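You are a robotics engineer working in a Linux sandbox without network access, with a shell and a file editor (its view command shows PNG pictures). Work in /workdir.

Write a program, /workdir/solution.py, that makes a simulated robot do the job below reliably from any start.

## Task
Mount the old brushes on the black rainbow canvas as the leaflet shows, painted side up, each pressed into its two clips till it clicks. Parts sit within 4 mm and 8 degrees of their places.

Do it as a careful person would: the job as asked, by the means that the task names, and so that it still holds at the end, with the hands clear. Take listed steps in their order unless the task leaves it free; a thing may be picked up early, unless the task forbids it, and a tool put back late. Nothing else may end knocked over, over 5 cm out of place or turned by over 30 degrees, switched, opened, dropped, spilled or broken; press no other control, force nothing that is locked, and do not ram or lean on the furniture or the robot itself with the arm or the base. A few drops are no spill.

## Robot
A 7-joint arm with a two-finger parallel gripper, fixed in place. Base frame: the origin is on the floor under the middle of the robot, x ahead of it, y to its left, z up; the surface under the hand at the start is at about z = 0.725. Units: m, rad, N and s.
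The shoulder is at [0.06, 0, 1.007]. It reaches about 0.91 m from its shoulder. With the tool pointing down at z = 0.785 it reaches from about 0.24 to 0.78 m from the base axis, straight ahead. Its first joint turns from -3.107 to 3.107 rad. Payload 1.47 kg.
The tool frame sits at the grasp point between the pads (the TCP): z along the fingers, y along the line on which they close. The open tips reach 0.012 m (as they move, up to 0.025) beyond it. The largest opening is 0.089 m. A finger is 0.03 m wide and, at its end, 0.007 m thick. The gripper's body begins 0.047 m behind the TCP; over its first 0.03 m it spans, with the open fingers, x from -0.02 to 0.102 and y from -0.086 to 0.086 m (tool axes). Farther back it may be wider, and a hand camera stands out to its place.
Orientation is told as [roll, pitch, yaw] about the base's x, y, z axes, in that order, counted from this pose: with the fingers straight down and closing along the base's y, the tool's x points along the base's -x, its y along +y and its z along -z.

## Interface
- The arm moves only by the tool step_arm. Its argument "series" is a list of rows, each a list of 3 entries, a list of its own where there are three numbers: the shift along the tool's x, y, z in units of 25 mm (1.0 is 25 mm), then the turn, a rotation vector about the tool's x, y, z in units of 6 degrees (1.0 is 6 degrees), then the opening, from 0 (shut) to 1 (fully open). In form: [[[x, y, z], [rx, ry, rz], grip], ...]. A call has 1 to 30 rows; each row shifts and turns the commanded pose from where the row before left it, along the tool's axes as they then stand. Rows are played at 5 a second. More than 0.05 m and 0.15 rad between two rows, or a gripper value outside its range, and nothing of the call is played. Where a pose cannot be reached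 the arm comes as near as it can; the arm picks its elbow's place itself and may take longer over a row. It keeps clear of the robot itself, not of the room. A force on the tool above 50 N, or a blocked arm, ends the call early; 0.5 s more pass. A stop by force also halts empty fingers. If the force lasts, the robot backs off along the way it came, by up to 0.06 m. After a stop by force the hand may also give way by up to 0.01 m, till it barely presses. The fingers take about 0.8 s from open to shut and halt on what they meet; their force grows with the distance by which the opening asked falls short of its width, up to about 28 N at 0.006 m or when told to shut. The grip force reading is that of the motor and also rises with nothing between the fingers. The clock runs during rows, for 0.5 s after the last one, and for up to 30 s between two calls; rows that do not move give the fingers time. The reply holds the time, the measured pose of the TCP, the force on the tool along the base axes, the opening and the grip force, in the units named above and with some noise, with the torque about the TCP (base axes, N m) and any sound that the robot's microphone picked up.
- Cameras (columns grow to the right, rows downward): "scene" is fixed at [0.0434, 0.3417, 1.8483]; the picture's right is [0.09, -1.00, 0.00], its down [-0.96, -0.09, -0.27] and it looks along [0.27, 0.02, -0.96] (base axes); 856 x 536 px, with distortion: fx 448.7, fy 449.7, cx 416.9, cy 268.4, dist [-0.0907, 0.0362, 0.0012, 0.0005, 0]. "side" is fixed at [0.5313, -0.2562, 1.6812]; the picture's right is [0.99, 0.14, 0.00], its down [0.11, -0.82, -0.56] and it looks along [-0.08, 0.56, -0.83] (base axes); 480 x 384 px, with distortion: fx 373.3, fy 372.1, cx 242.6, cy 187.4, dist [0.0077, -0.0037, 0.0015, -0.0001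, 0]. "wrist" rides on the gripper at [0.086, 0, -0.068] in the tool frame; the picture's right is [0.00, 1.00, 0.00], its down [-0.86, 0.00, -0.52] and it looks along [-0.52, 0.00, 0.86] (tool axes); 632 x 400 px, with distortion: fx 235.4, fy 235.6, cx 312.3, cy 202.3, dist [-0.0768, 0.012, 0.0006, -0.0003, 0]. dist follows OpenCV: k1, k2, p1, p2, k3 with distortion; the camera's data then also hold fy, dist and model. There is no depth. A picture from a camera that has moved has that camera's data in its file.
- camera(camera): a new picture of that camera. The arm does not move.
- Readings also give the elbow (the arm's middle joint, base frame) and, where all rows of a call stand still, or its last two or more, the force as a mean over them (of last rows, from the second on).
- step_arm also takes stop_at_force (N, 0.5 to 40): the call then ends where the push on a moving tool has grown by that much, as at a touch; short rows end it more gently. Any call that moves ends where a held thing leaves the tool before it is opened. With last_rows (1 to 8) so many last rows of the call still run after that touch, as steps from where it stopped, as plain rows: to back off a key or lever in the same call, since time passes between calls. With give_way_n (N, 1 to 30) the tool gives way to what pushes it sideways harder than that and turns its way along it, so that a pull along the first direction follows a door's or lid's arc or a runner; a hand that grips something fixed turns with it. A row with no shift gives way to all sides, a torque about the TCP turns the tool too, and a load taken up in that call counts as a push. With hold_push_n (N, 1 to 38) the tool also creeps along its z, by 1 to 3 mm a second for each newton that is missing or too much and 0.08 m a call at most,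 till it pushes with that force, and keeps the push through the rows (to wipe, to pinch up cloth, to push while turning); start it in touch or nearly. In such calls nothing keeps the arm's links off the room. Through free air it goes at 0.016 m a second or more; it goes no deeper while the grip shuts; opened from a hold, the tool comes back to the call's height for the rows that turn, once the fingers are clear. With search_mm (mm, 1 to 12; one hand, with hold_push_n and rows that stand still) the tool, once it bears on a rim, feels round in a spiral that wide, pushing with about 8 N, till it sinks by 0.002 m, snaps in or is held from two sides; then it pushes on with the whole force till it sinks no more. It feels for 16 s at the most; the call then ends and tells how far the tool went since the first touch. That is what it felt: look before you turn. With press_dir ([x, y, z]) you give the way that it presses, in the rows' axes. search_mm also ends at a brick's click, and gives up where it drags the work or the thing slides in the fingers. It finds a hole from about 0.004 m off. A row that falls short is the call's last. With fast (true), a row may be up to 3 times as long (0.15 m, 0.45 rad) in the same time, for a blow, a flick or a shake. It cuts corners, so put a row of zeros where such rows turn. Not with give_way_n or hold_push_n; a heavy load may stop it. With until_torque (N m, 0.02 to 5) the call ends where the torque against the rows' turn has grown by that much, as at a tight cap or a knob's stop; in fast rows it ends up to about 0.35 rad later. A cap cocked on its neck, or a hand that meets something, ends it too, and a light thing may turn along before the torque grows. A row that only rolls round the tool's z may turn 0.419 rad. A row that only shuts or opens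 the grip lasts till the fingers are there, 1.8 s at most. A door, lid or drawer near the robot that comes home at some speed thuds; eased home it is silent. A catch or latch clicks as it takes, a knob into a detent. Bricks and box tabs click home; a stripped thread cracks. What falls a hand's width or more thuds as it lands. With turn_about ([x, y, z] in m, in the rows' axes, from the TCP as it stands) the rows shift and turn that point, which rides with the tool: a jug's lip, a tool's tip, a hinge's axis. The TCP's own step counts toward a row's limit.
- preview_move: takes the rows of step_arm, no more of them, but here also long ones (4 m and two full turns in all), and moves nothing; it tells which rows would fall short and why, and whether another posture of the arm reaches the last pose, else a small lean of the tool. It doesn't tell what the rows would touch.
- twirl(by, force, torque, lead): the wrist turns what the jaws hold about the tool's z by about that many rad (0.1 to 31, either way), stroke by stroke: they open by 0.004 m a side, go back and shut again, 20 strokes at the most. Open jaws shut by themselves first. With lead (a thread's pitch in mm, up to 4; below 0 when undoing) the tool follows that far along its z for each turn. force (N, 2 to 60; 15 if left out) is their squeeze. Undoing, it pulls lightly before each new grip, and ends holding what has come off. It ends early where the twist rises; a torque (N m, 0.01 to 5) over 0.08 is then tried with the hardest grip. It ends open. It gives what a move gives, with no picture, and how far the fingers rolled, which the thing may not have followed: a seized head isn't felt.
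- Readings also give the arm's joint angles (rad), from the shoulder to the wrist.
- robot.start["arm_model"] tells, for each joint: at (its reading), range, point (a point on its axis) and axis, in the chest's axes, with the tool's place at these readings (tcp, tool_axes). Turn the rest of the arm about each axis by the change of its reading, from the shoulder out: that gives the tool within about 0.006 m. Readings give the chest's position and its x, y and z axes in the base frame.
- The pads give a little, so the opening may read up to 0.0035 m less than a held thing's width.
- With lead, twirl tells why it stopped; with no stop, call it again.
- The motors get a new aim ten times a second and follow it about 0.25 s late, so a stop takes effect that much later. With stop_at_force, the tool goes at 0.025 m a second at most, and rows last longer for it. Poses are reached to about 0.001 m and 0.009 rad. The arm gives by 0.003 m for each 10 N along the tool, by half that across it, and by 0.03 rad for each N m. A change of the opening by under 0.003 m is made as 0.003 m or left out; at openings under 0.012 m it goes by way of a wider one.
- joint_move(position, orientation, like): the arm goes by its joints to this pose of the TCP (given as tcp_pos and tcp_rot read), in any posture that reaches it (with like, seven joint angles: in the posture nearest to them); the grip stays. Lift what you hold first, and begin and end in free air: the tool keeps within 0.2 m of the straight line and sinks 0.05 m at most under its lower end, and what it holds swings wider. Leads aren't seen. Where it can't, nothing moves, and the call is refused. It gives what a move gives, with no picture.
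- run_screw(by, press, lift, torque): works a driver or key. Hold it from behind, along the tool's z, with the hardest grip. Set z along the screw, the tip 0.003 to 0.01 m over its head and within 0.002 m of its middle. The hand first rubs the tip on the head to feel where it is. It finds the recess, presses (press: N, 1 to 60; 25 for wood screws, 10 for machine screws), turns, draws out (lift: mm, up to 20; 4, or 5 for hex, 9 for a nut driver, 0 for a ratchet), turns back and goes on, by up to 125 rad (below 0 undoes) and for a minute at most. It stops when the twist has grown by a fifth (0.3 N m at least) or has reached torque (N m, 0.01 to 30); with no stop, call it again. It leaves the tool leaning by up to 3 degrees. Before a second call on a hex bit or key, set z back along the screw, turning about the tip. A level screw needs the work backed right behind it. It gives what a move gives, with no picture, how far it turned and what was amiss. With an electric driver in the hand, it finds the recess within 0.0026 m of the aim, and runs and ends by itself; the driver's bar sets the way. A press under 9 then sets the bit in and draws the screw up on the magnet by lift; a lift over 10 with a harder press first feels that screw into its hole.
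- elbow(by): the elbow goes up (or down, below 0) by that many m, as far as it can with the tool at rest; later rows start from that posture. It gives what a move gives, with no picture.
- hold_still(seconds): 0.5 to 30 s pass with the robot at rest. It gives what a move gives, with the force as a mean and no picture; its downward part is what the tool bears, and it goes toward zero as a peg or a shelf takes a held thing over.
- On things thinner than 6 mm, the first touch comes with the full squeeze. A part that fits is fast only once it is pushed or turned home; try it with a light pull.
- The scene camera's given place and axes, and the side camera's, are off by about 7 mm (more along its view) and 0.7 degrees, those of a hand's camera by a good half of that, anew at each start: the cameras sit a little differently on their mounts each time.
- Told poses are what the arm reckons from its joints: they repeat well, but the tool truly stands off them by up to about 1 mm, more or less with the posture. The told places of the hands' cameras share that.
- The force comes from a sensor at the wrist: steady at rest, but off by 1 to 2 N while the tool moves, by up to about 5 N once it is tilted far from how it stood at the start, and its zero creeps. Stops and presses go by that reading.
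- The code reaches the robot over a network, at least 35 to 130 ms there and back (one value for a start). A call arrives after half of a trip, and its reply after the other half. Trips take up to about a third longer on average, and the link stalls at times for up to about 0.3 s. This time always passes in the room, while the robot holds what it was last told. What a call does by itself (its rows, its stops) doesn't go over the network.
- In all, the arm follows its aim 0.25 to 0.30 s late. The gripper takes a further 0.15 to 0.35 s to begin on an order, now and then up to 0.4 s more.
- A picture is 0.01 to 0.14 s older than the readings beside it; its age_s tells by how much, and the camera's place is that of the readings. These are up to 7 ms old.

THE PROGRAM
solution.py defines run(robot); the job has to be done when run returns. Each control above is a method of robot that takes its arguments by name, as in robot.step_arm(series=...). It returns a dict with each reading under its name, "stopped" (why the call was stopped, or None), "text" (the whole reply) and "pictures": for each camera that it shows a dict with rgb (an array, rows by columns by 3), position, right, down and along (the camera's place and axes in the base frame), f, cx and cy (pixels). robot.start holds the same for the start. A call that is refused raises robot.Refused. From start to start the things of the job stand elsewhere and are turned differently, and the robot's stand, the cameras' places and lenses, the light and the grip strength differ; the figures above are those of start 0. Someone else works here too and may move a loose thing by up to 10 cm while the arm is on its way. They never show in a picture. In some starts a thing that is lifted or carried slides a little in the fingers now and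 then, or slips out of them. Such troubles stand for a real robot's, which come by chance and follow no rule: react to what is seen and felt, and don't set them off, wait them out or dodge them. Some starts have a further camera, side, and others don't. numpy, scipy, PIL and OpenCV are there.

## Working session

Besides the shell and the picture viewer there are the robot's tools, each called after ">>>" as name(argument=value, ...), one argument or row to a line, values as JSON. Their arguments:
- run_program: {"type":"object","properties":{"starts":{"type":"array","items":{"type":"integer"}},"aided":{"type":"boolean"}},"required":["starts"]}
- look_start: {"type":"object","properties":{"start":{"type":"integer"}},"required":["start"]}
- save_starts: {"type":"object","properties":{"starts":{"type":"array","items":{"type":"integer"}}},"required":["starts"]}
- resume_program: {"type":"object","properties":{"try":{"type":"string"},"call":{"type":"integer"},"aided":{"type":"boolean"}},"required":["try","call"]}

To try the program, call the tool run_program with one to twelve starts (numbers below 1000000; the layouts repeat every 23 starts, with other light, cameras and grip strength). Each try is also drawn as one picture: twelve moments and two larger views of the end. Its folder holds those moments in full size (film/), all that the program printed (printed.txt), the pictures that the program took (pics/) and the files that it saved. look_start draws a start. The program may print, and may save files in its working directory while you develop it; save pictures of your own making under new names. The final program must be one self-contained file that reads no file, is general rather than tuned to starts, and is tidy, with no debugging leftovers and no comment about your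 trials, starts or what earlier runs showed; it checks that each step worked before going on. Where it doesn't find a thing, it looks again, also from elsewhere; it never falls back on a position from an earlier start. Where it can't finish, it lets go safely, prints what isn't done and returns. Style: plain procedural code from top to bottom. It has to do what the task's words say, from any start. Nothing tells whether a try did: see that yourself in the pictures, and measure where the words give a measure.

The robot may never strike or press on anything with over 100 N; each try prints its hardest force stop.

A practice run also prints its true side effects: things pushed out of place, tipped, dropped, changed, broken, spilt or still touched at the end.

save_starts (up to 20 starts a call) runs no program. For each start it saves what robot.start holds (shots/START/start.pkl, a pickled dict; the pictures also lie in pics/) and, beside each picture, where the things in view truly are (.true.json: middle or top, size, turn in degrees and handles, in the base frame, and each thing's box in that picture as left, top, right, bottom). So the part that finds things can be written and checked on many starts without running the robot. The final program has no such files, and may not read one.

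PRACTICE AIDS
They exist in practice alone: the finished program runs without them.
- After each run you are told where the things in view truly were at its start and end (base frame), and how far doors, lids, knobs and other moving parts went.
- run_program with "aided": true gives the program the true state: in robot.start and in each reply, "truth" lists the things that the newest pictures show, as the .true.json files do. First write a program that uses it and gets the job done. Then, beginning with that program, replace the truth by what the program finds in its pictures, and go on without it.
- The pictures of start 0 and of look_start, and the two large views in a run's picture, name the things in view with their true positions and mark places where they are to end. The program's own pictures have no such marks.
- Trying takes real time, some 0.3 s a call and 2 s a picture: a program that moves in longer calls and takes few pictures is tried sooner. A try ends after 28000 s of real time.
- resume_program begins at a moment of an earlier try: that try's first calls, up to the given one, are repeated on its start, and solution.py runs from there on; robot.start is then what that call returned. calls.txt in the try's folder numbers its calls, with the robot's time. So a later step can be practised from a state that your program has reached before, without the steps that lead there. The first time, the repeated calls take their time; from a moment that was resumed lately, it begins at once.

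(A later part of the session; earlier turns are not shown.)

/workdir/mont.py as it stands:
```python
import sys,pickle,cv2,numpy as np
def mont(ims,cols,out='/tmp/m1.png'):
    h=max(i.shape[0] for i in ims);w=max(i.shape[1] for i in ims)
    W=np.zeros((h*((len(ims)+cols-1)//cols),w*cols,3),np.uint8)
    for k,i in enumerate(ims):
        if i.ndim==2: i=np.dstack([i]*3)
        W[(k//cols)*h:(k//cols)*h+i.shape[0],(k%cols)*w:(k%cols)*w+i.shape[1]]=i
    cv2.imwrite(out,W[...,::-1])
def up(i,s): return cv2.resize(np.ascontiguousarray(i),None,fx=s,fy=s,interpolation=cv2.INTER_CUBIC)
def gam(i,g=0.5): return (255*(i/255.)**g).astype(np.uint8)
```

View /tmp/m1.png

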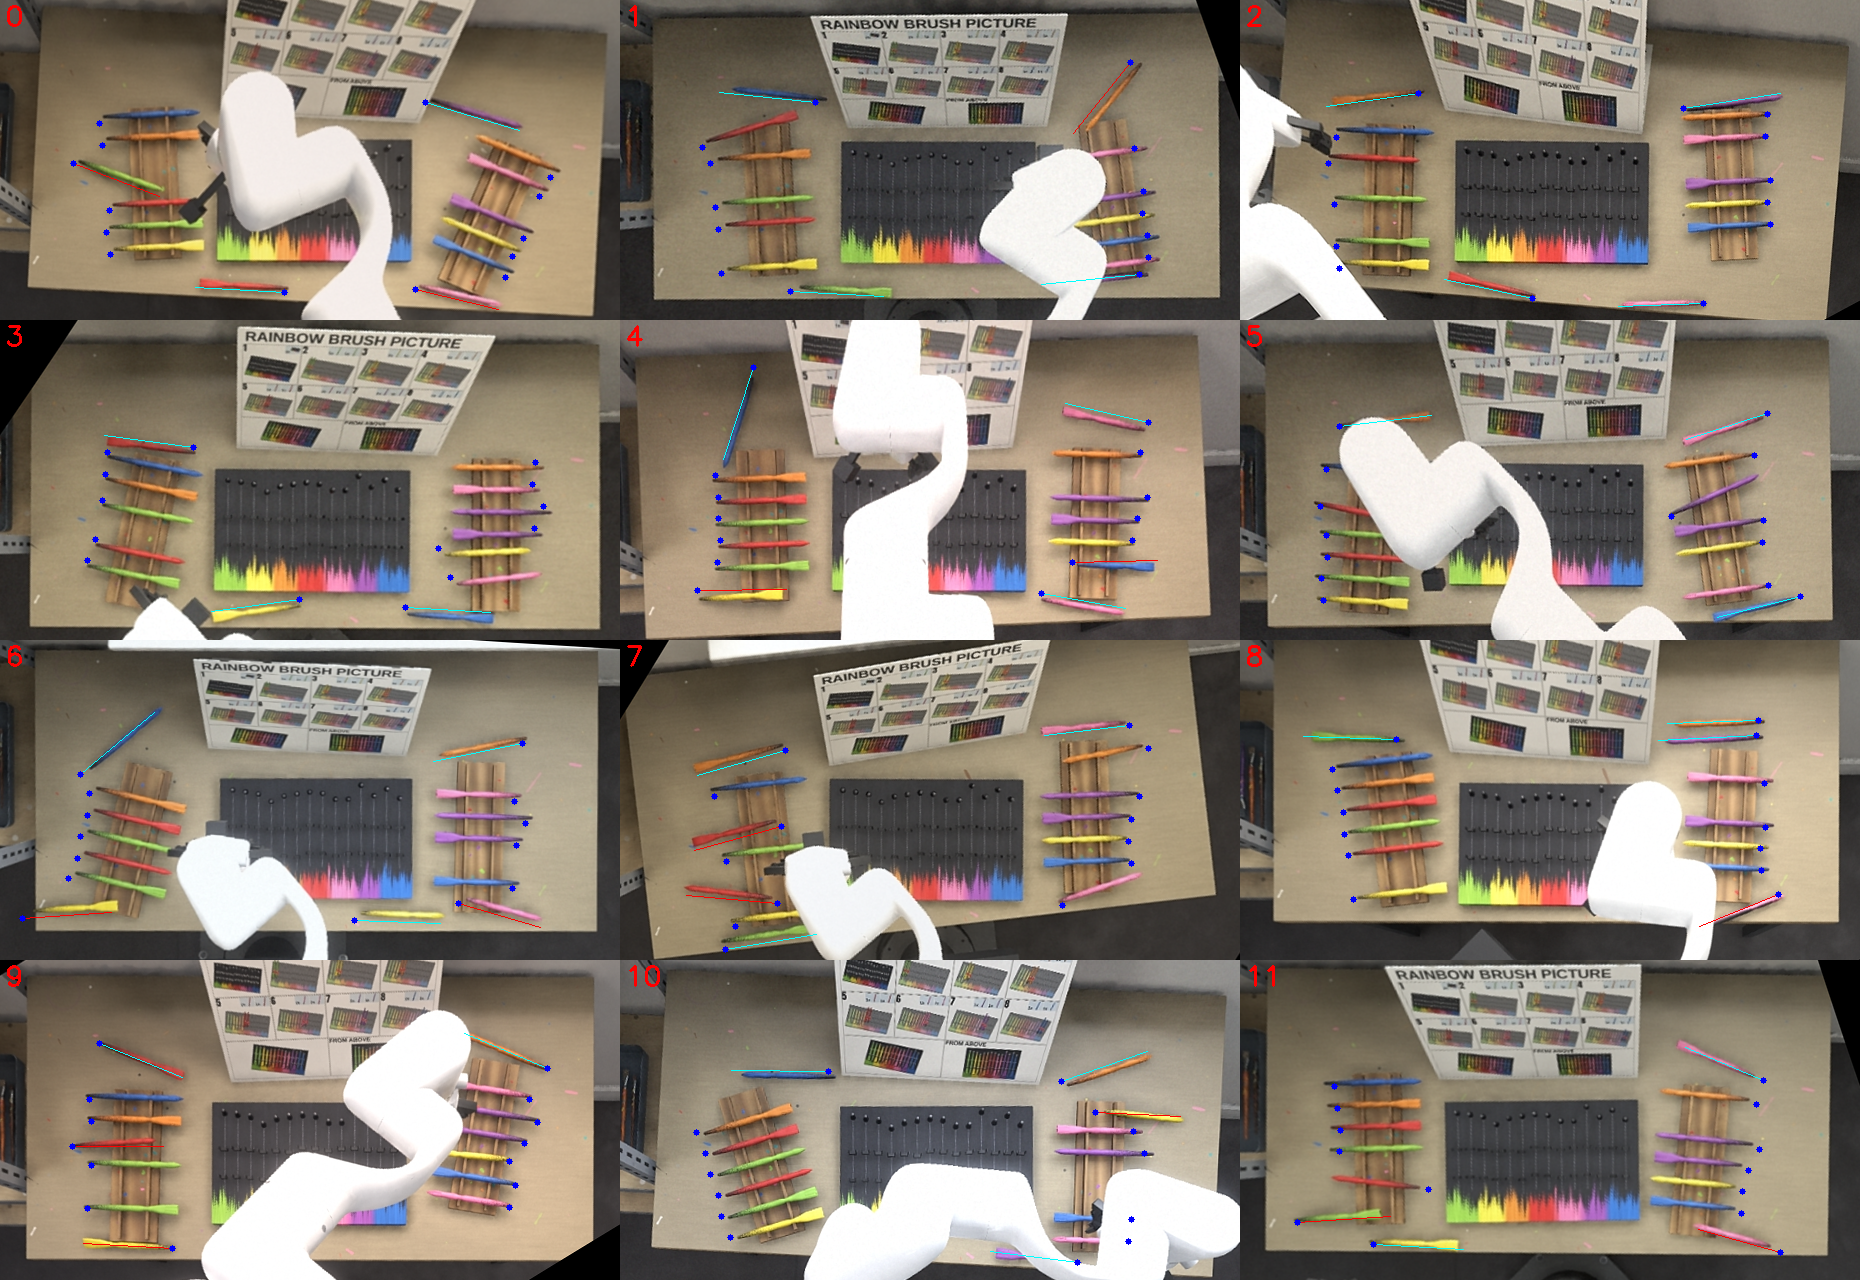

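View /tmp/m2.png

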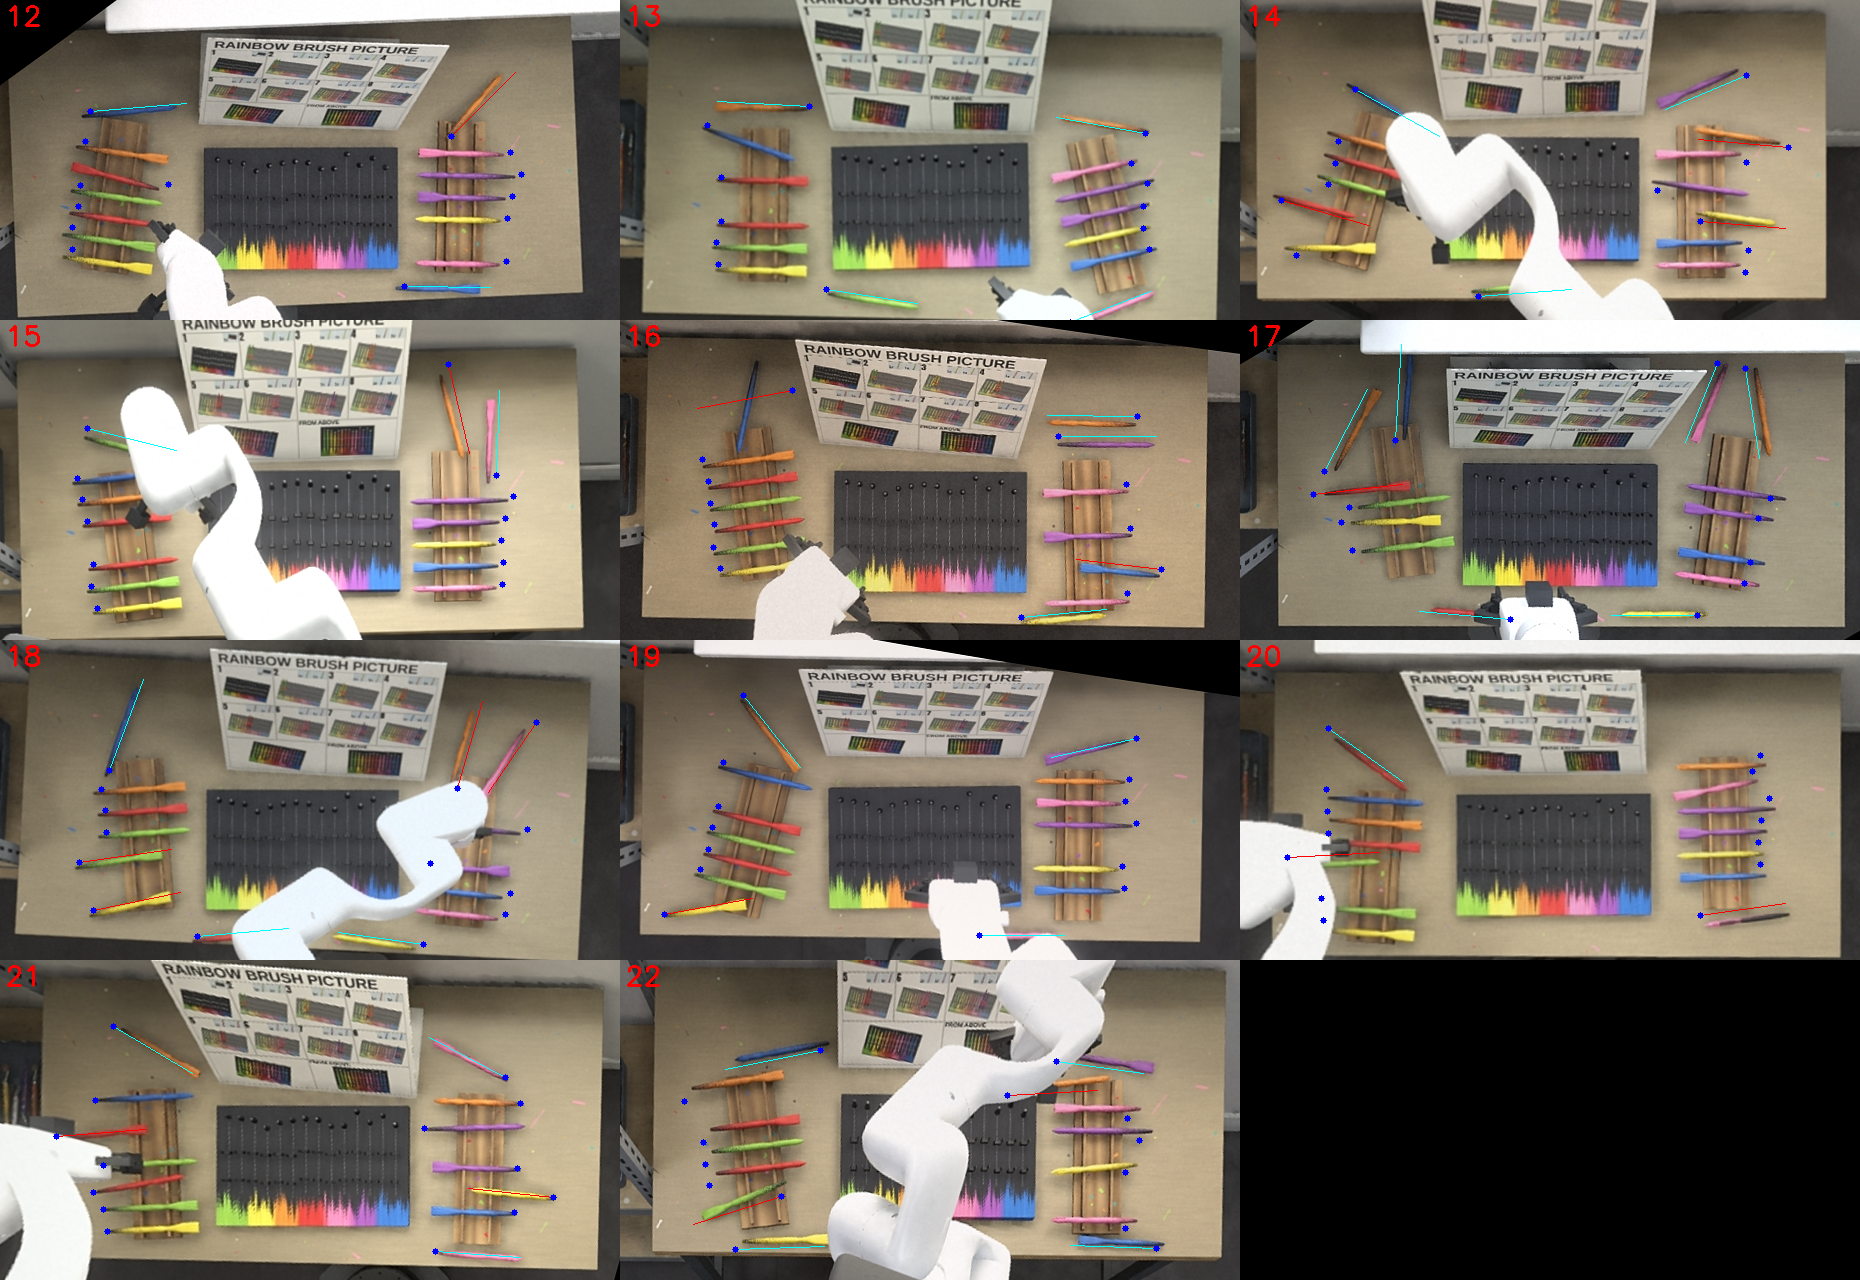

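```bash
mkdir -p /workdir/src && cd /workdir && cat > src/a_head.py <<'E'
"""Mounts the fourteen painted brushes in their clips on the rainbow canvas, lane by lane."""
from types import SimpleNamespace

import cv2
import numpy as np
from scipy.optimize import least_squares
from scipy.spatial.transform import Rotation

# Sizes of the kit, in m. Canvas axes: u to the right along the paint, v from the paint to the pegs.
TABLE_Z = 0.725
CANVAS_Z = TABLE_Z + 0.018
HALF_U, HALF_V = 0.202, 0.126
LANE_U = (np.arange(14) - 6.5) * 0.027
PEG_V = np.array([103, 99.25, 94.5, 78.75, 90.25, 95, 98.75, 96, 83.5, 83.75, 113.75, 91, 105.5, 86]) / 1000
CLIP_V = np.array([26.75, 27.5, 25.5, 21.5, 23, 20.25, 29.5, 28, 23.5, 27.5, 28.5, 25.25, 25.25, 24.75]) / 1000
CLIP_GAP = 0.058
PEG_HEIGHT = 0.020
SEAT_HEIGHT = 0.014
TIP_TO_PEG = 0.0053
RADIUS = 0.006

# The leaflet's order: two lanes for each colour; a head width of 0 stands for a pointed brush.
COLOURS = ["green", "yellow", "orange", "red", "pink", "purple", "blue"]
LENGTH = np.array([195, 194, 188, 180, 190, 194, 188, 191, 179, 179, 207, 184, 203, 180]) / 1000
HEAD_WIDTH = np.array([20, 0, 22, 0, 0, 19, 20, 0, 18, 0, 0, 23, 0, 19]) / 1000
PAINT_RGB = np.array([[150, 205, 70], [235, 225, 70], [230, 140, 55], [215, 55, 55],
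                      [230, 120, 180], [170, 75, 190], [55, 125, 210]], float)

UP = np.array([0.0, 0.0, 1.0])
S = SimpleNamespace()


def unit(a):
    return np.asarray(a, float) / np.linalg.norm(a)


def wrap(angle):
    return (angle + np.pi) % (2 * np.pi) - np.pi


def turn(vector):
    return cv2.Rodrigues(np.asarray(vector, float))[0]


def turn_vector(matrix):
    return Rotation.from_matrix(matrix).as_rotvec()


def level(angle):
    return np.array([np.cos(angle), np.sin(angle), 0.0])


def bearing(a):
    return np.arctan2(a[1], a[0])


E
cat > src/b_cam.py <<'E'
# ---------------------------------------------------------------- cameras

def make_view(picture, on_hand=True, opening=0.0):
    u, _, vt = np.linalg.svd(np.array([picture["right"], picture["down"], picture["along"]], float).T)
    return SimpleNamespace(rgb=np.asarray(picture["rgb"], np.float32), axes=u @ vt, on_hand=on_hand, opening=opening,
                           place=np.array(picture["position"], float), dist=np.array(picture.get("dist", [0] * 5), float),
                           focal=np.array([picture["f"], picture.get("fy", picture["f"])], float),
                           middle=np.array([picture["cx"], picture["cy"]], float))


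def eye(view):
    """Place and axes of a view's camera, corrected for how the hand camera sits on its mount."""
    if not view.on_hand:
        return view.place, view.axes
    return view.place + view.axes @ S.mount[:3], view.axes @ turn(S.mount[3:])


def project(view, points):
    place, axes = eye(view)
    c = (points - place) @ axes
    depth = np.maximum(c[..., 2], 0.5 * np.hypot(c[..., 0], c[..., 1]) + 1e-9)
    x, y = c[..., 0] / depth, c[..., 1] / depth
    k1, k2, p1, p2, k3 = view.dist
    r2 = x * x + y * y
    k = 1 + r2 * (k1 + r2 * (k2 + r2 * k3))
    bent = np.stack([x * k + 2 * p1 * x * y + p2 * (r2 + 2 * x * x), y * k + p1 * (r2 + 2 * y * y) + 2 * p2 * x * y], -1)
    return bent * view.focal + view.middle


def sample(view, points, image=None):
    """Colours at a 2-d array of points, and where these are in the picture and not behind the fingers."""
    px = project(view, points).astype(np.float32)
    height, width = view.rgb.shape[:2]
    x, y = px[..., 0], px[..., 1]
    seen = (x > 1) & (x < width - 2) & (y > 1) & (y < height - 2)
    if view.on_hand:
        side, down = np.abs(x - view.middle[0]) / view.focal[0], (y - view.middle[1]) / view.focal[1]
        inner = view.opening * 4.0
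        outer = inner + 0.17 + 0.55 * np.maximum(down - 0.1, 0) + 1.5 * np.maximum(down - 0.5, 0)
        seen &= ~((down > 0.06) & (side > inner - 0.04) & (side < outer)) & (down < 0.6)
    return cv2.remap(view.rgb if image is None else image, x, y, cv2.INTER_LINEAR), seen


def grid(origin, across, along):
    """Points origin + across[j] + along[i] as rows by columns."""
    return origin + across[None, :, :] + along[:, None, :]


def peak(values):
    """Index of each row's maximum, refined by a parabola, and its height."""
    rows = np.arange(len(values))
    i = np.clip(values.argmax(1), 1, values.shape[1] - 2)
    a, b, c = values[rows, i - 1], values[rows, i], values[rows, i + 1]
    return i + np.clip(0.5 * (a - c) / np.minimum(a - 2 * b + c, -1e-9), -1, 1), b


E
cat > src/c_canvas.py <<'E'
# ---------------------------------------------------------------- canvas

def canvas_axes(canvas=None):
    yaw = (S.canvas if canvas is None else canvas)[3]
    return level(yaw), level(yaw + np.pi / 2)


def on_canvas(u, v, height=0.0, canvas=None):
    """Base-frame place of canvas coordinates; a canvas pose is [x, y, z of its face, yaw]."""
    canvas = S.canvas if canvas is None else canvas
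    eu, ev = canvas_axes(canvas)
    return canvas[:3] + np.multiply.outer(u, eu) + np.multiply.outer(v, ev) + np.multiply.outer(height, UP)


def in_canvas(points, canvas=None):
    canvas = S.canvas if canvas is None else canvas
    return (points - canvas[:3]) @ np.array([*canvas_axes(canvas), UP]).T


def spot_canvas(view):
    """Rough canvas pose from its row of paint bands and its black face, with the match's quality."""
    step, size, pad = 0.005, 360, 64
    ticks = (np.arange(size) - size / 2) * step
    points = grid(np.array([0.06, 0, CANVAS_Z]), np.outer(ticks, [1, 0, 0]), np.outer(ticks, [0, 1, 0]))
    rgb, seen = sample(view, points, cv2.GaussianBlur(view.rgb, (0, 0), 1.5))
    rgb = cv2.GaussianBlur(rgb, (0, 0), 1.0)
    marks = [((k - 3) * 0.054 + du, -0.108, PAINT_RGB[k]) for k in range(7) for du in (-0.014, 0.014)]
    marks += [(u, v, [65, 65, 68]) for u in (-0.185, -0.06, 0.06, 0.185) for v in (-0.02, 0.108)]
    marks += [(u, v, [185, 170, 135]) for u, v in ((-0.216, -0.1), (0.216, -0.1), (-0.216, 0.1), (0.216, 0.1),
                                                   (-0.1, 0.14), (0.1, 0.14))]
    opponent = np.array([[1, -1, 0], [0.5, 0.5, -1], [0.25, 0.25, 0.25]], np.float32).T
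    wanted = (np.array([m[2] for m in marks], np.float32) - 120) @ opponent
    found = np.pad((rgb - 120) @ opponent * seen[..., None], ((pad, pad), (pad, pad), (0, 0)))
    energy, seen = (found ** 2).sum(-1), np.pad(seen, pad).astype(np.float32)
    best = (-1, None)
    for yaw in np.radians(np.arange(0, 360, 4)):
        product, power = np.zeros((2, size, size), np.float32)
        for (u, v, _), colour in zip(marks, wanted):
            dx, dy = pad + np.round((level(yaw) * u + level(yaw + np.pi / 2) * v)[:2] / step).astype(int)
            window = np.s_[dy:dy + size, dx:dx + size]
            product += found[window] @ colour
            power += energy[window] + (1 - seen[window]) * 0.3 * (colour @ colour)
        match = product / np.sqrt((power + 1) * (wanted ** 2).sum())
        at = np.unravel_index(match.argmax(), match.shape)
        if match[at] > best[0]:
            best = (match[at], np.append(points[at], wrap(yaw)))
    return best[1], best[0]


def canvas_marks(view, canvas, reach, free_lanes):
    """Finds the canvas's edges and chalk lines near where they are expected.

    Rows: the pixel's ray in camera axes, the line's normal in (u, v), the line's offset along it."""
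    camera = in_canvas(eye(view)[0], canvas)
    spots = []
    for sign in (-1, 1):
        if sign * camera[0] < HALF_U + 0.005:
            spots += [(sign * HALF_U, v, sign, 0, 0) for v in np.arange(-0.04, 0.12, 0.008)]
        if sign * camera[1] < HALF_V + 0.005:
            spots += [(u, sign * HALF_V, 0, sign, 0) for u in np.arange(-0.192, 0.193, 0.008)]
    if reach < 0.007:
        spots += [(LANE_U[k], v, 1, 0, 1) for k in free_lanes for v in np.arange(-0.02, PEG_V[k] - 0.014, 0.012)]
    spots = np.array(spots)
    step = 0.0003
    offsets = np.arange(-reach - 0.003, reach + 0.003, step)
    normal, chalk = spots[:, 2:4], spots[:, 4] > 0
    profiles, seen = 0, True
    for slide in np.linspace(-0.003, 0.003, 5):
        uv = spots[:, None, :2] + offsets[None, :, None] * normal[:, None] + slide * normal[:, None, ::-1]
        rgb, visible = sample(view, on_canvas(uv[..., 0], uv[..., 1], canvas=canvas))
        profiles, seen = profiles + rgb / 5, seen & visible.all(1)
    profiles = cv2.GaussianBlur(profiles, (9, 1), 1.7)
    grey = profiles.mean(-1)
    ridge = grey[:, 10:-10] - np.maximum(grey[:, 2:-18], grey[:, 18:-2])
    change = profiles[:, 13:-7] - profiles[:, 7:-13]
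    edge = np.where(normal[:, 1:] < 0, np.linalg.norm(change, axis=-1), change.mean(-1))
    index, strength = peak(np.where(chalk[:, None], ridge, edge))
    shift = offsets[10] + index * step
    good = seen & (strength > np.where(chalk, 4, 12)) & (np.abs(shift) < reach - 2 * step)
    uv = spots[:, :2] + shift[:, None] * normal
    place, axes = eye(view)
    rays = (on_canvas(uv[:, 0], uv[:, 1], canvas=canvas) - place) @ axes
    return np.column_stack([rays, normal, (spots[:, :2] * normal).sum(1)])[good], seen.sum()


def mark_errors(view, marks, canvas):
    place, axes = eye(view)
    rays = marks[:, :3] @ axes.T
    points = in_canvas(place + rays * ((canvas[2] - place[2]) / rays[:, 2])[:, None], canvas)
    return (points[:, :2] * marks[:, 3:5]).sum(1) - marks[:, 5]


def fit_canvas(views, canvas, reaches, calibrate=False, free_lanes=range(14)):
    """Refines a canvas pose, and the camera's mounting if asked. Gives the pose and the share of marks that agree."""
    def errors(x):
        if calibrate:
            S.mount = x[4:]
        pose = x[:4] if calibrate else np.array([x[0], x[1], canvas[2], x[2]])
        fit = [mark_errors(view, m, pose) / scale for view, (m, _) in zip(views, marks)]
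        if calibrate:
            return np.concatenate(fit + [0.3 * S.mount / ([0.005] * 3 + [0.008] * 3), [(pose[2] - CANVAS_Z) / 0.001]])
        return np.concatenate(fit + [(x - canvas[[0, 1, 3]]) / [0.02, 0.02, 0.1]])

    for reach in reaches:
        marks = [canvas_marks(view, canvas, reach, free_lanes) for view in views]
        scale = max(reach / 6, 0.0005)
        first = np.append(canvas, S.mount) if calibrate else canvas[[0, 1, 3]]
        x = least_squares(errors, first, loss="cauchy", x_scale=0.001, max_nfev=30).x
        errors(x)
        canvas = x[:4] if calibrate else np.array([x[0], x[1], canvas[2], x[2]])
    agree = np.concatenate([m[np.abs(mark_errors(view, m, canvas)) < 0.0012] for view, (m, _) in zip(views, marks)])
    both_ways = min(np.count_nonzero(agree[:, 3]), np.count_nonzero(agree[:, 4])) >= 8
    return canvas, both_ways * len(agree) / max(sum(count for _, count in marks), 1)


E
cat > t1.py <<'E'
import pickle,time,sys
exec(open('src/a_head.py').read()+open('src/b_cam.py').read()+open('src/c_canvas.py').read())
np.set_printoptions(precision=2,suppress=True,linewidth=200)
from mont import *
out={}
for s in (23,24,26,27,29,31,33,34):
    L=pickle.load(open(f'runs/009_start{s}/log.pkl','rb'))
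    W=[make_view(r['pictures']['wrist'],True,a['gripper_width']) for n,c,r,a in L if c=='wrist']
    t=[t for t in L[2][2]['truth'] if 'canvas' in t['name']][0]
    S.mount=np.zeros(6)
    t0=time.time();c,q=spot_canvas(W[0]);t1=time.time()
    tr=np.array([*t['centre'][:2],.743,np.radians(t['yaw'])])
    D=lambda c:(c-tr)*[1000,1000,1000,57.3]
    c2,q2=spot_canvas(make_view(L[2][2]['pictures']['scene'],False))
    print(s,'spot',D(c),q,'scene',D(c2),q2,t1-t0)
    c,q=fit_canvas(W[:1],c,[0.016,0.008]);print('  one',D(c),q)
    c,q=fit_canvas(W[:5],c,[0.02,0.012,0.006,0.003,0.003],True);print('  cal',D(c),q,S.mount*([1000]*3+[57.3]*3),time.time()-t1)
    for w in W:
        c1,q=fit_canvas([w],c,[0.004,0.003]);print('     ',(c1-c)*[1000,1000,1000,57.3],round(q,2),end='')
    print()
    out[s]=(c,S.mount)
pickle.dump(out,open('cal009.pkl','wb'))
E
python t1.py
```

```text
23 spot [21.  6.  0. -2.] 0.89222217 scene [31. 21.  0. -6.] 0.81112546 0.5411660671234131
  one [ 7.2  -1.2   0.   -0.88] 0.7640449438202247
  cal [ 0.44  1.3  -2.69 -0.19] 0.9665683382497542 [-1.53 -2.65  6.45 -0.23 -0.09 -0.75] 0.8961856365203857
      [0.09 0.01 0.   0.02] 0.95      [ 0.09 -0.03  0.   -0.03] 0.97      [-0.12  0.06  0.   -0.01] 0.99      [-0.12 -0.12  0.    0.04] 0.99      [-0.01  0.12  0.   -0.02] 0.94      [0.34 0.16 0.   0.01] 0.95      [-0.73  0.47  0.    0.05] 0.94      [ 0.13 -0.12  0.    0.01] 0.0      [-0.73  0.88  0.    0.09] 0.94      [-0.6   0.55  0.   -0.07] 0.0      [ 0.06  0.35  0.   -0.02] 0.93
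24 spot [251. 469.   0.  23.] 0.5740251 scene [-4.  4.  0.  3.] 0.97411895 0.48314929008483887
  one [266.12 471.34   0.    23.32] 0.0
  cal [194.65 823.67   0.    12.15] 0.0 [ 0.   -0.05  0.42 -0.05  0.05  0.01] 0.7429275512695312
      [0. 0. 0. 0.] 0.0      [0. 0. 0. 0.] 0.0      [0. 0. 0. 0.] 0.0      [0. 0. 0. 0.] 0.0      [0. 0. 0. 0.] 0.0      [0. 0. 0. 0.] 0.0      [0. 0. 0. 0.] 0.0      [0. 0. 0. 0.] 0.0      [0. 0. 0. 0.] 0.0      [0. 0. 0. 0.] 0.0      [0. 0. 0. 0.] 0.0
26 spot [-13.  -1.   0.   1.] 0.97550917 scene [12. -1.  0. -3.] 0.6862479 0.46497225761413574
  one [-12.66   1.13   0.    -0.65] 0.7640449438202247
  cal [ 0.44 -0.38 -2.36 -0.59] 0.9735772357723578 [ 0.64  1.81 -5.47  0.18  0.39  0.05] 0.8163220882415771
      [-0.16 -0.08  0.    0.03] 0.95      [ 0.17  0.07  0.   -0.01] 0.99      [-0.09 -0.13  0.   -0.04] 0.99      [ 0.27 -0.06  0.    0.03] 0.99      [-0.15  0.16  0.    0.  ] 0.95      [ 0.23  0.21  0.   -0.  ] 0.95      [-0.96 -1.57  0.    0.01] 0.94      [-1.14 -1.63  0.   -0.  ] 0.96      [ 0.84 -0.86  0.   -0.09] 0.0      [1.15 0.78 0.   0.06] 0.95      [ 0.66 -0.67  0.    0.04] 0.0
27 spot [-11. -16.   0.  -1.] 0.7985684 scene [-26.  24.   0.  -1.] 0.98323566 0.5180537700653076
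  one [-14.47 -18.17   0.    -1.28] 0.0
  cal [-16.48 -18.07 -18.44  -0.13] 0.6164229471316085 [-1.66 -6.71 16.59 -0.26  0.15 -0.52] 0.8884701728820801
      [ 0.04  0.15  0.   -0.12] 0.0      [0.83 0.95 0.   0.08] 0.0      [-0.38 -0.44  0.    0.03] 0.0      [-1.01 -1.09  0.    0.24] 0.0      [ 0.26 -0.28  0.    0.11] 0.0      [1.82 1.41 0.   0.08] 0.0      [ 0.72 -0.77  0.    0.24] 0.0      [ 1.85 -1.99  0.    0.25] 0.0      [ 0.52 -0.56  0.    0.26] 0.0      [ 0.73 -0.79  0.    0.15] 0.0      [-0.37 -0.31  0.   -0.2 ] 0.0
29 spot [20. -5.  0. -2.] 0.8718246 scene [  0. -15.   0.   2.] 0.9769592 0.5013408660888672
  one [1.3  0.95 0.   0.4 ] 0.968421052631579
  cal [-0.02  0.51  1.1  -0.02] 0.930824008138352 [-1.91  0.86 -3.69  0.16 -0.07  0.21] 0.8107247352600098
      [-0.01 -0.08  0.    0.04] 0.82      [0.05 0.05 0.   0.03] 0.97      [-0.16 -0.17  0.    0.03] 0.99      [ 0.16 -0.19  0.   -0.02] 0.98      [-0.07  0.3   0.   -0.07] 0.95      [-1.02 -0.06  0.    0.01] 0.95      [-0.58 -0.43  0.    0.02] 0.92      [ 0.    0.32  0.   -0.04] 0.0      [-0.66  0.06  0.    0.05] 0.95      [ 0.   -0.07  0.    0.11] 0.0      [-0.23  0.52  0.    0.08] 0.95
31 spot [13.  8.  0. -3.] 0.9351167 scene [-97. 358.   0.   1.] 0.62689805 0.501166582107544
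  one [ 3.86 -0.09  0.   -0.58] 0.7247706422018348
  cal [ 1.39 -0.13 -2.32 -0.19] 0.9778672032193159 [-0.61  0.84  4.48 -0.02 -0.03 -0.34] 0.835493803024292
      [0.13 0.15 0.   0.02] 0.98      [-0.1   0.04  0.   -0.  ] 0.98      [-0.19 -0.04  0.   -0.11] 0.99      [ 0.03 -0.13  0.    0.04] 1.0      [ 0.18 -0.06  0.    0.01] 0.95      [0.72 0.08 0.   0.13] 0.95      [2.12 0.53 0.   0.01] 0.95      [ 1.53 -1.53  0.    0.27] 0.0      [ 1.75  0.29  0.   -0.06] 0.94      [-0.07 -1.11  0.   -0.1 ] 0.92      [-0.55 -1.2   0.    0.03] 0.87
33 spot [15. 13.  0. -2.] 0.7775836 scene [-20.   3.   0.   2.] 0.98630327 0.46109628677368164
  one [ 7.03  4.09  0.   -0.55] 0.7752808988764045
  cal [ 0.1   0.   -1.59  0.  ] 0.9733333333333334 [-0.    5.36  6.7   0.27  0.19 -0.31] 0.7303352355957031
      [-0.01 -0.05  0.   -0.07] 0.94      [-0.06  0.12  0.    0.02] 0.98      [-0.09  0.02  0.   -0.08] 0.99      [ 0.07 -0.07  0.    0.05] 0.99      [ 0.1  -0.05  0.    0.06] 0.96      [ 0.48  0.56  0.   -0.  ] 0.94      [1.   0.09 0.   0.09] 0.9      [ 0.53 -0.48  0.    0.11] 0.0      [ 0.96 -0.11  0.    0.06] 0.93      [-0.43  0.39  0.   -0.08] 0.0      [-0.35  0.47  0.   -0.05] 0.89
34 spot [11.  7.  0. -0.] 0.90368336 scene [-184.  297.    0.   -4.] 0.5866644 0.4334378242492676
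  one [ 0.12 -1.32  0.   -0.08] 0.9887640449438202
  cal [-0.78  0.7  -3.35  0.32] 0.9495365602471678 [-1.76 -3.5   3.39 -0.24  0.1  -0.34] 0.7012143135070801
      [0.01 0.02 0.   0.05] 0.93      [ 0.04  0.09  0.   -0.01] 0.97      [-0.13  0.23  0.   -0.05] 0.99      [-0.22 -0.08  0.   -0.07] 0.99      [ 0.31 -0.24  0.    0.07] 0.94      [ 0.61  0.53  0.   -0.02] 0.95      [-0.76  0.66  0.    0.14] 0.95      [ 0.56 -0.54  0.   -0.01] 0.0      [-0.38 -0.33  0.    0.01] 0.94      [-0.28  0.27  0.   -0.18] 0.0      [ 1.12  0.02  0.   -0.1 ] 0.93
```

```bash
cd /workdir && python - <<'E'
import re
s=open('src/c_canvas.py').read()
s=s.replace('''    wanted = (np.array([m[2] for m in marks], np.float32) - 120) @ opponent
    found = np.pad((rgb - 120) @ opponent * seen[..., None], ((pad, pad), (pad, pad), (0, 0)))
    energy, seen = (found ** 2).sum(-1), np.pad(seen, pad).astype(np.float32)
''','''    wanted = np.array([m[2] for m in marks], np.float32) @ opponent
    wanted[:, 2] -= wanted[:, 2].mean()
    found = rgb @ opponent
    found[..., 2] -= np.percentile(view.rgb, [25, 90]).mean() * 0.75
    found = np.pad(found * seen[..., None], ((pad, pad), (pad, pad), (0, 0)))
    energy, seen = (found ** 2).sum(-1), np.pad(seen, pad).astype(np.float32)
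''')
s=s.replace('''    Rows: the pixel's ray in camera axes, the line's normal in (u, v), the line's offset along it."""''','''    Rows: the pixel's ray in camera axes, the line's normal in (u, v), its offset along that, a weight."""''')
s=s.replace('''(spots[:, :2] * normal).sum(1)])[good], seen.sum()''','''(spots[:, :2] * normal).sum(1), np.where(chalk, 1, 0.3)])[good], seen.sum()''')
s=s.replace('''        pose = x[:4] if calibrate else np.array([x[0], x[1], canvas[2], x[2]])
        fit = [mark_errors(view, m, pose) / scale for view, (m, _) in zip(views, marks)]
        if calibrate:
            return np.concatenate(fit + [0.3 * S.mount / ([0.005] * 3 + [0.008] * 3), [(pose[2] - CANVAS_Z) / 0.001]])
        return np.concatenate(fit + [(x - canvas[[0, 1, 3]]) / [0.02, 0.02, 0.1]])
''','''        fit = [mark_errors(view, m, x[:3]) * m[:, 6] / scale for view, (m, _) in zip(views, marks)]
        return np.concatenate(fit + [(x[:3] - canvas) / [0.03, 0.03, 0.2], x[3:] / 0.02])
''').replace("S.mount = x[4:]","S.mount = x[3:]")
s=s.replace("first = np.append(canvas, S.mount) if calibrate else canvas[[0, 1, 3]]","first = np.append(canvas, S.mount) if calibrate else canvas")
s=s.replace("canvas = x[:4] if calibrate else np.array([x[0], x[1], canvas[2], x[2]])","canvas = x[:3]")
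s=s.replace("scale = max(reach / 6, 0.0005)","scale = max(reach / 15, 0.0004)")
s=s.replace("yaw = (S.canvas if canvas is None else canvas)[3]","yaw = (S.canvas if canvas is None else canvas)[2]")
s=s.replace("a canvas pose is [x, y, z of its face, yaw]","a canvas pose is [x, y, yaw]")
s=s.replace("return canvas[:3] + np.multiply.outer(u, eu)","return np.append(canvas[:2], CANVAS_Z) + np.multiply.outer(u, eu)")
s=s.replace("(points - canvas[:3]) @","(points - np.append(canvas[:2], CANVAS_Z)) @")
s=s.replace("(canvas[2] - place[2])","(CANVAS_Z - place[2])")
s=s.replace("np.append(points[at], wrap(yaw))","np.append(points[at][:2], wrap(yaw))")
open('src/c_canvas.py','w').write(s)
E
cat > t1.py <<'E'
import pickle,time,sys
exec(open('src/a_head.py').read()+open('src/b_cam.py').read()+open('src/c_canvas.py').read())
np.set_printoptions(precision=2,suppress=True,linewidth=200)
from mont import *
out={}
for s in (23,24,26,27,29,31,33,34):
    L=pickle.load(open(f'runs/009_start{s}/log.pkl','rb'))
    W=[make_view(r['pictures']['wrist'],True,a['gripper_width']) for n,c,r,a in L if c=='wrist']
    t=[t for t in L[2][2]['truth'] if 'canvas' in t['name']][0]
    S.mount=np.zeros(6)
    t0=time.time();c,q=spot_canvas(W[0]);t1=time.time()
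    tr=np.array([*t['centre'][:2],np.radians(t['yaw'])])
    D=lambda c:(c-tr)*[1000,1000,57.3]
    c2,q2=spot_canvas(make_view(L[2][2]['pictures']['scene'],False))
    c3,q3=spot_canvas(W[1])
    print(s,'spot',D(c),q,'scene',D(c2),q2,'over',D(c3),q3)
    c,q=fit_canvas(W[1:2],c3,[0.022,0.012]);print('  one',D(c),q)
    c,q=fit_canvas(W[1:5],c,[0.02,0.012,0.006,0.003,0.003],True);print('  cal',D(c),q,S.mount*([1000]*3+[57.3]*3),time.time()-t1)
    for w in W:
        c1,q=fit_canvas([w],c,[0.004,0.003]);print('  ',((c1-c)*[1000,1000,57.3]).round(1),round(q,2),end='')
    print()
    out[s]=(c,S.mount)
pickle.dump(out,open('cal009.pkl','wb'))
E
python t1.py
```

```text
23 spot [21.  6. -2.] 0.94709015 scene [31. 21. -6.] 0.8037373 over [11. 16. -2.] 0.71658975
  one [ 3.05  0.1  -0.81] 0.0
  cal [ 0.46  1.4  -0.54] 0.96684350132626 [-1.1  -1.36  3.96 -0.1  -0.21 -0.44] 1.4846231937408447
   [ 0.3 -0.5 -0. ] 0.95   [-0.  -0.1 -0. ] 0.97   [-0.  0.  0.] 0.99   [-0.3 -0.3 -0. ] 0.99   [ 0.4  0.5 -0. ] 0.95   [-0.4 -0.7 -0. ] 0.95   [-2.6 -1.4  0. ] 0.94   [-1.1  1.  -0.1] 0.0   [-2.6 -1.   0. ] 0.94   [-1.2  1.1  0.1] 0.0   [1.  1.8 0.1] 0.93
24 spot [16. 14.  3.] 0.6248837 scene [-4.  4.  3.] 0.9612897 over [ 6. -1. -1.] 0.6471203
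  one [-6.    6.1   0.57] 0.9150943396226415
  cal [0.03 0.11 0.69] 0.9601063829787234 [ 2.41 -4.45 -0.56  0.29  0.46 -0.02] 1.3520777225494385
   [ 0.1  0.1 -0. ] 0.95   [ 0.  0. -0.] 0.98   [-0.1  0.1 -0. ] 0.98   [-0.4  0.  -0. ] 0.99   [ 0.8 -0.1  0. ] 0.92   [-0.9  0.1  0. ] 0.95   [0.8 0.1 0. ] 0.93   [-0.  -0.3 -0.1] 0.0   [ 0.7  0.2 -0. ] 0.93   [-0.  -1.1  0. ] 0.0   [-2.2 -0.4  0.1] 0.96
26 spot [-13.  -1.   1.] 0.973484 scene [12. -1. -3.] 0.6849475 over [-3.  4.  1.] 0.71396095
  one [-6.81  3.81 -0.72] 0.6388888888888888
  cal [ 0.72 -0.4  -0.89] 0.9687092568448501 [ 2.    2.52 -7.7   0.2   0.17  0.29] 1.2922654151916504
   [-1.3 -1.3 -0. ] 0.95   [-0.1 -0.1  0. ] 0.99   [-0.3 -0.3  0. ] 0.99   [0.1 0.  0. ] 0.99   [ 0.3  0.5 -0. ] 0.95   [-0.4 -0.6 -0. ] 0.95   [-3.3 -2.7 -0. ] 0.94   [-3.4 -2.3  0.1] 0.97   [ 0.8 -0.8  0.1] 0.0   [1.3 2.3 0.1] 0.95   [ 0.5 -0.5  0.4] 0.0
27 spot [ 9. 14. -1.] 0.89943343 scene [-26.  24.  -1.] 0.9744354 over [14.  9. -5.] 0.70384175
  one [11.77 10.35 -5.19] 0.0
  cal [3.22 0.6  0.18] 0.8763157894736842 [-2.97 -1.06 -1.2  -0.18  0.32 -0.7 ] 1.3796706199645996
   [-1.8  1.9 -0.3] 0.0   [ 0.   0.4 -0. ] 0.97   [-1.2 -1.1 -0.1] 0.99   [0.6 0.4 0.1] 0.99   [ 0.  -0.1  0.1] 0.95   [-1.1 -0.7  0.2] 0.83   [ 2.9  1.2 -0.3] 0.67   [ 2.1 -2.2  0.1] 0.0   [ 2.8  1.6 -0.3] 0.71   [ 1.6 -1.6  0.2] 0.0   [ 0.3 -0.3 -0.2] 0.0
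29 spot [20. -5. -2.] 0.8807758 scene [  0. -15.   2.] 0.9748836 over [0. 5. 2.] 0.69005996
  one [-1.14 -1.56  0.24] 0.0
  cal [-0.09  0.25 -0.48] 0.9592641261498029 [-0.7   0.48 -2.65  0.15 -0.26  0.62] 1.3731374740600586
   [-2.6  0.3  0.1] 0.76   [ 0.2 -0.   0. ] 0.97   [-0.3 -0.1  0.1] 0.98   [ 0.4 -0.1 -0. ] 0.98   [-0.3  0.1 -0.1] 0.95   [-0.5 -0.2 -0. ] 0.95   [-3.3 -0.1  0. ] 0.95   [0.  1.9 0. ] 0.0   [-3.4  0.4  0.1] 0.94   [0.  1.8 0.1] 0.0   [2.8 0.9 0.2] 0.91
31 spot [13.  8. -3.] 0.9441635 scene [  83.   -392.    185.01] 0.5837293 over [13. 13. -3.] 0.70178056
  one [ 3.63  0.36 -0.51] 0.0
  cal [ 1.39 -0.11  0.19] 0.9682959048877147 [-1.14  2.36  2.3   0.18  0.1  -0.75] 1.3834192752838135
   [0.6 0.5 0. ] 0.97   [-0.1  0.1  0. ] 0.99   [-0.3 -0.2  0. ] 0.99   [-0.  -0.1  0. ] 1.0   [0.5 0.3 0. ] 0.92   [ 0.1 -0.5  0.2] 0.84   [ 3.8  1.8 -0.1] 0.78   [ 2.2 -2.1  0.2] 0.0   [ 3.7  1.8 -0.1] 0.79   [-1.1 -2.9 -0.1] 0.84   [-2.8 -2.1  0.1] 0.82
33 spot [20. 13. -2.] 0.90663105 scene [-20.   8.   2.] 0.980747 over [15. 18. -2.] 0.6616043
  one [ 3.05  5.43 -0.34] 0.0
  cal [0.17 0.05 0.04] 0.9789750328515112 [-0.46  5.99  5.14  0.32  0.28 -0.31] 1.354203701019287
   [-0.2 -0.6 -0.1] 0.94   [-0.1 -0.1 -0. ] 0.98   [-0.2 -0.1 -0.1] 0.99   [-0.  -0.1  0. ] 0.99   [0.3 0.3 0. ] 0.97   [-0.   0.2  0. ] 0.94   [ 1.2 -0.5 -0. ] 0.89   [ 0.9 -0.8  0.1] 0.0   [ 1.2 -0.7 -0. ] 0.92   [ 0. -0.  0.] 0.0   [-0.5 -0.3 -0. ] 0.91
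34 spot [11.  7. -0.] 0.94690084 scene [-184.  297.   -4.] 0.5779035 over [11. 12. -4.] 0.6918858
  one [-0.73 -1.1  -0.06] 1.0
  cal [-0.86  0.98  1.17] 0.9642384105960264 [-3.5  -1.99  0.14 -0.12  0.43 -1.16] 1.3299429416656494
   [1.  3.  0.1] 0.9   [-0.1 -0.1 -0. ] 0.97   [-0.   0.1  0. ] 0.99   [-0.4 -0.4 -0. ] 0.99   [0.6 0.5 0.1] 0.96   [-0.3 -0.4  0.1] 0.83   [-0.3  0.2  0.1] 0.0   [ 2.7 -2.5  0.1] 0.0   [ 3.2  2.7 -0.2] 0.81   [ 2.1 -2.   0.1] 0.0   [ 0.6 -0.5  0.2] 0.0
```

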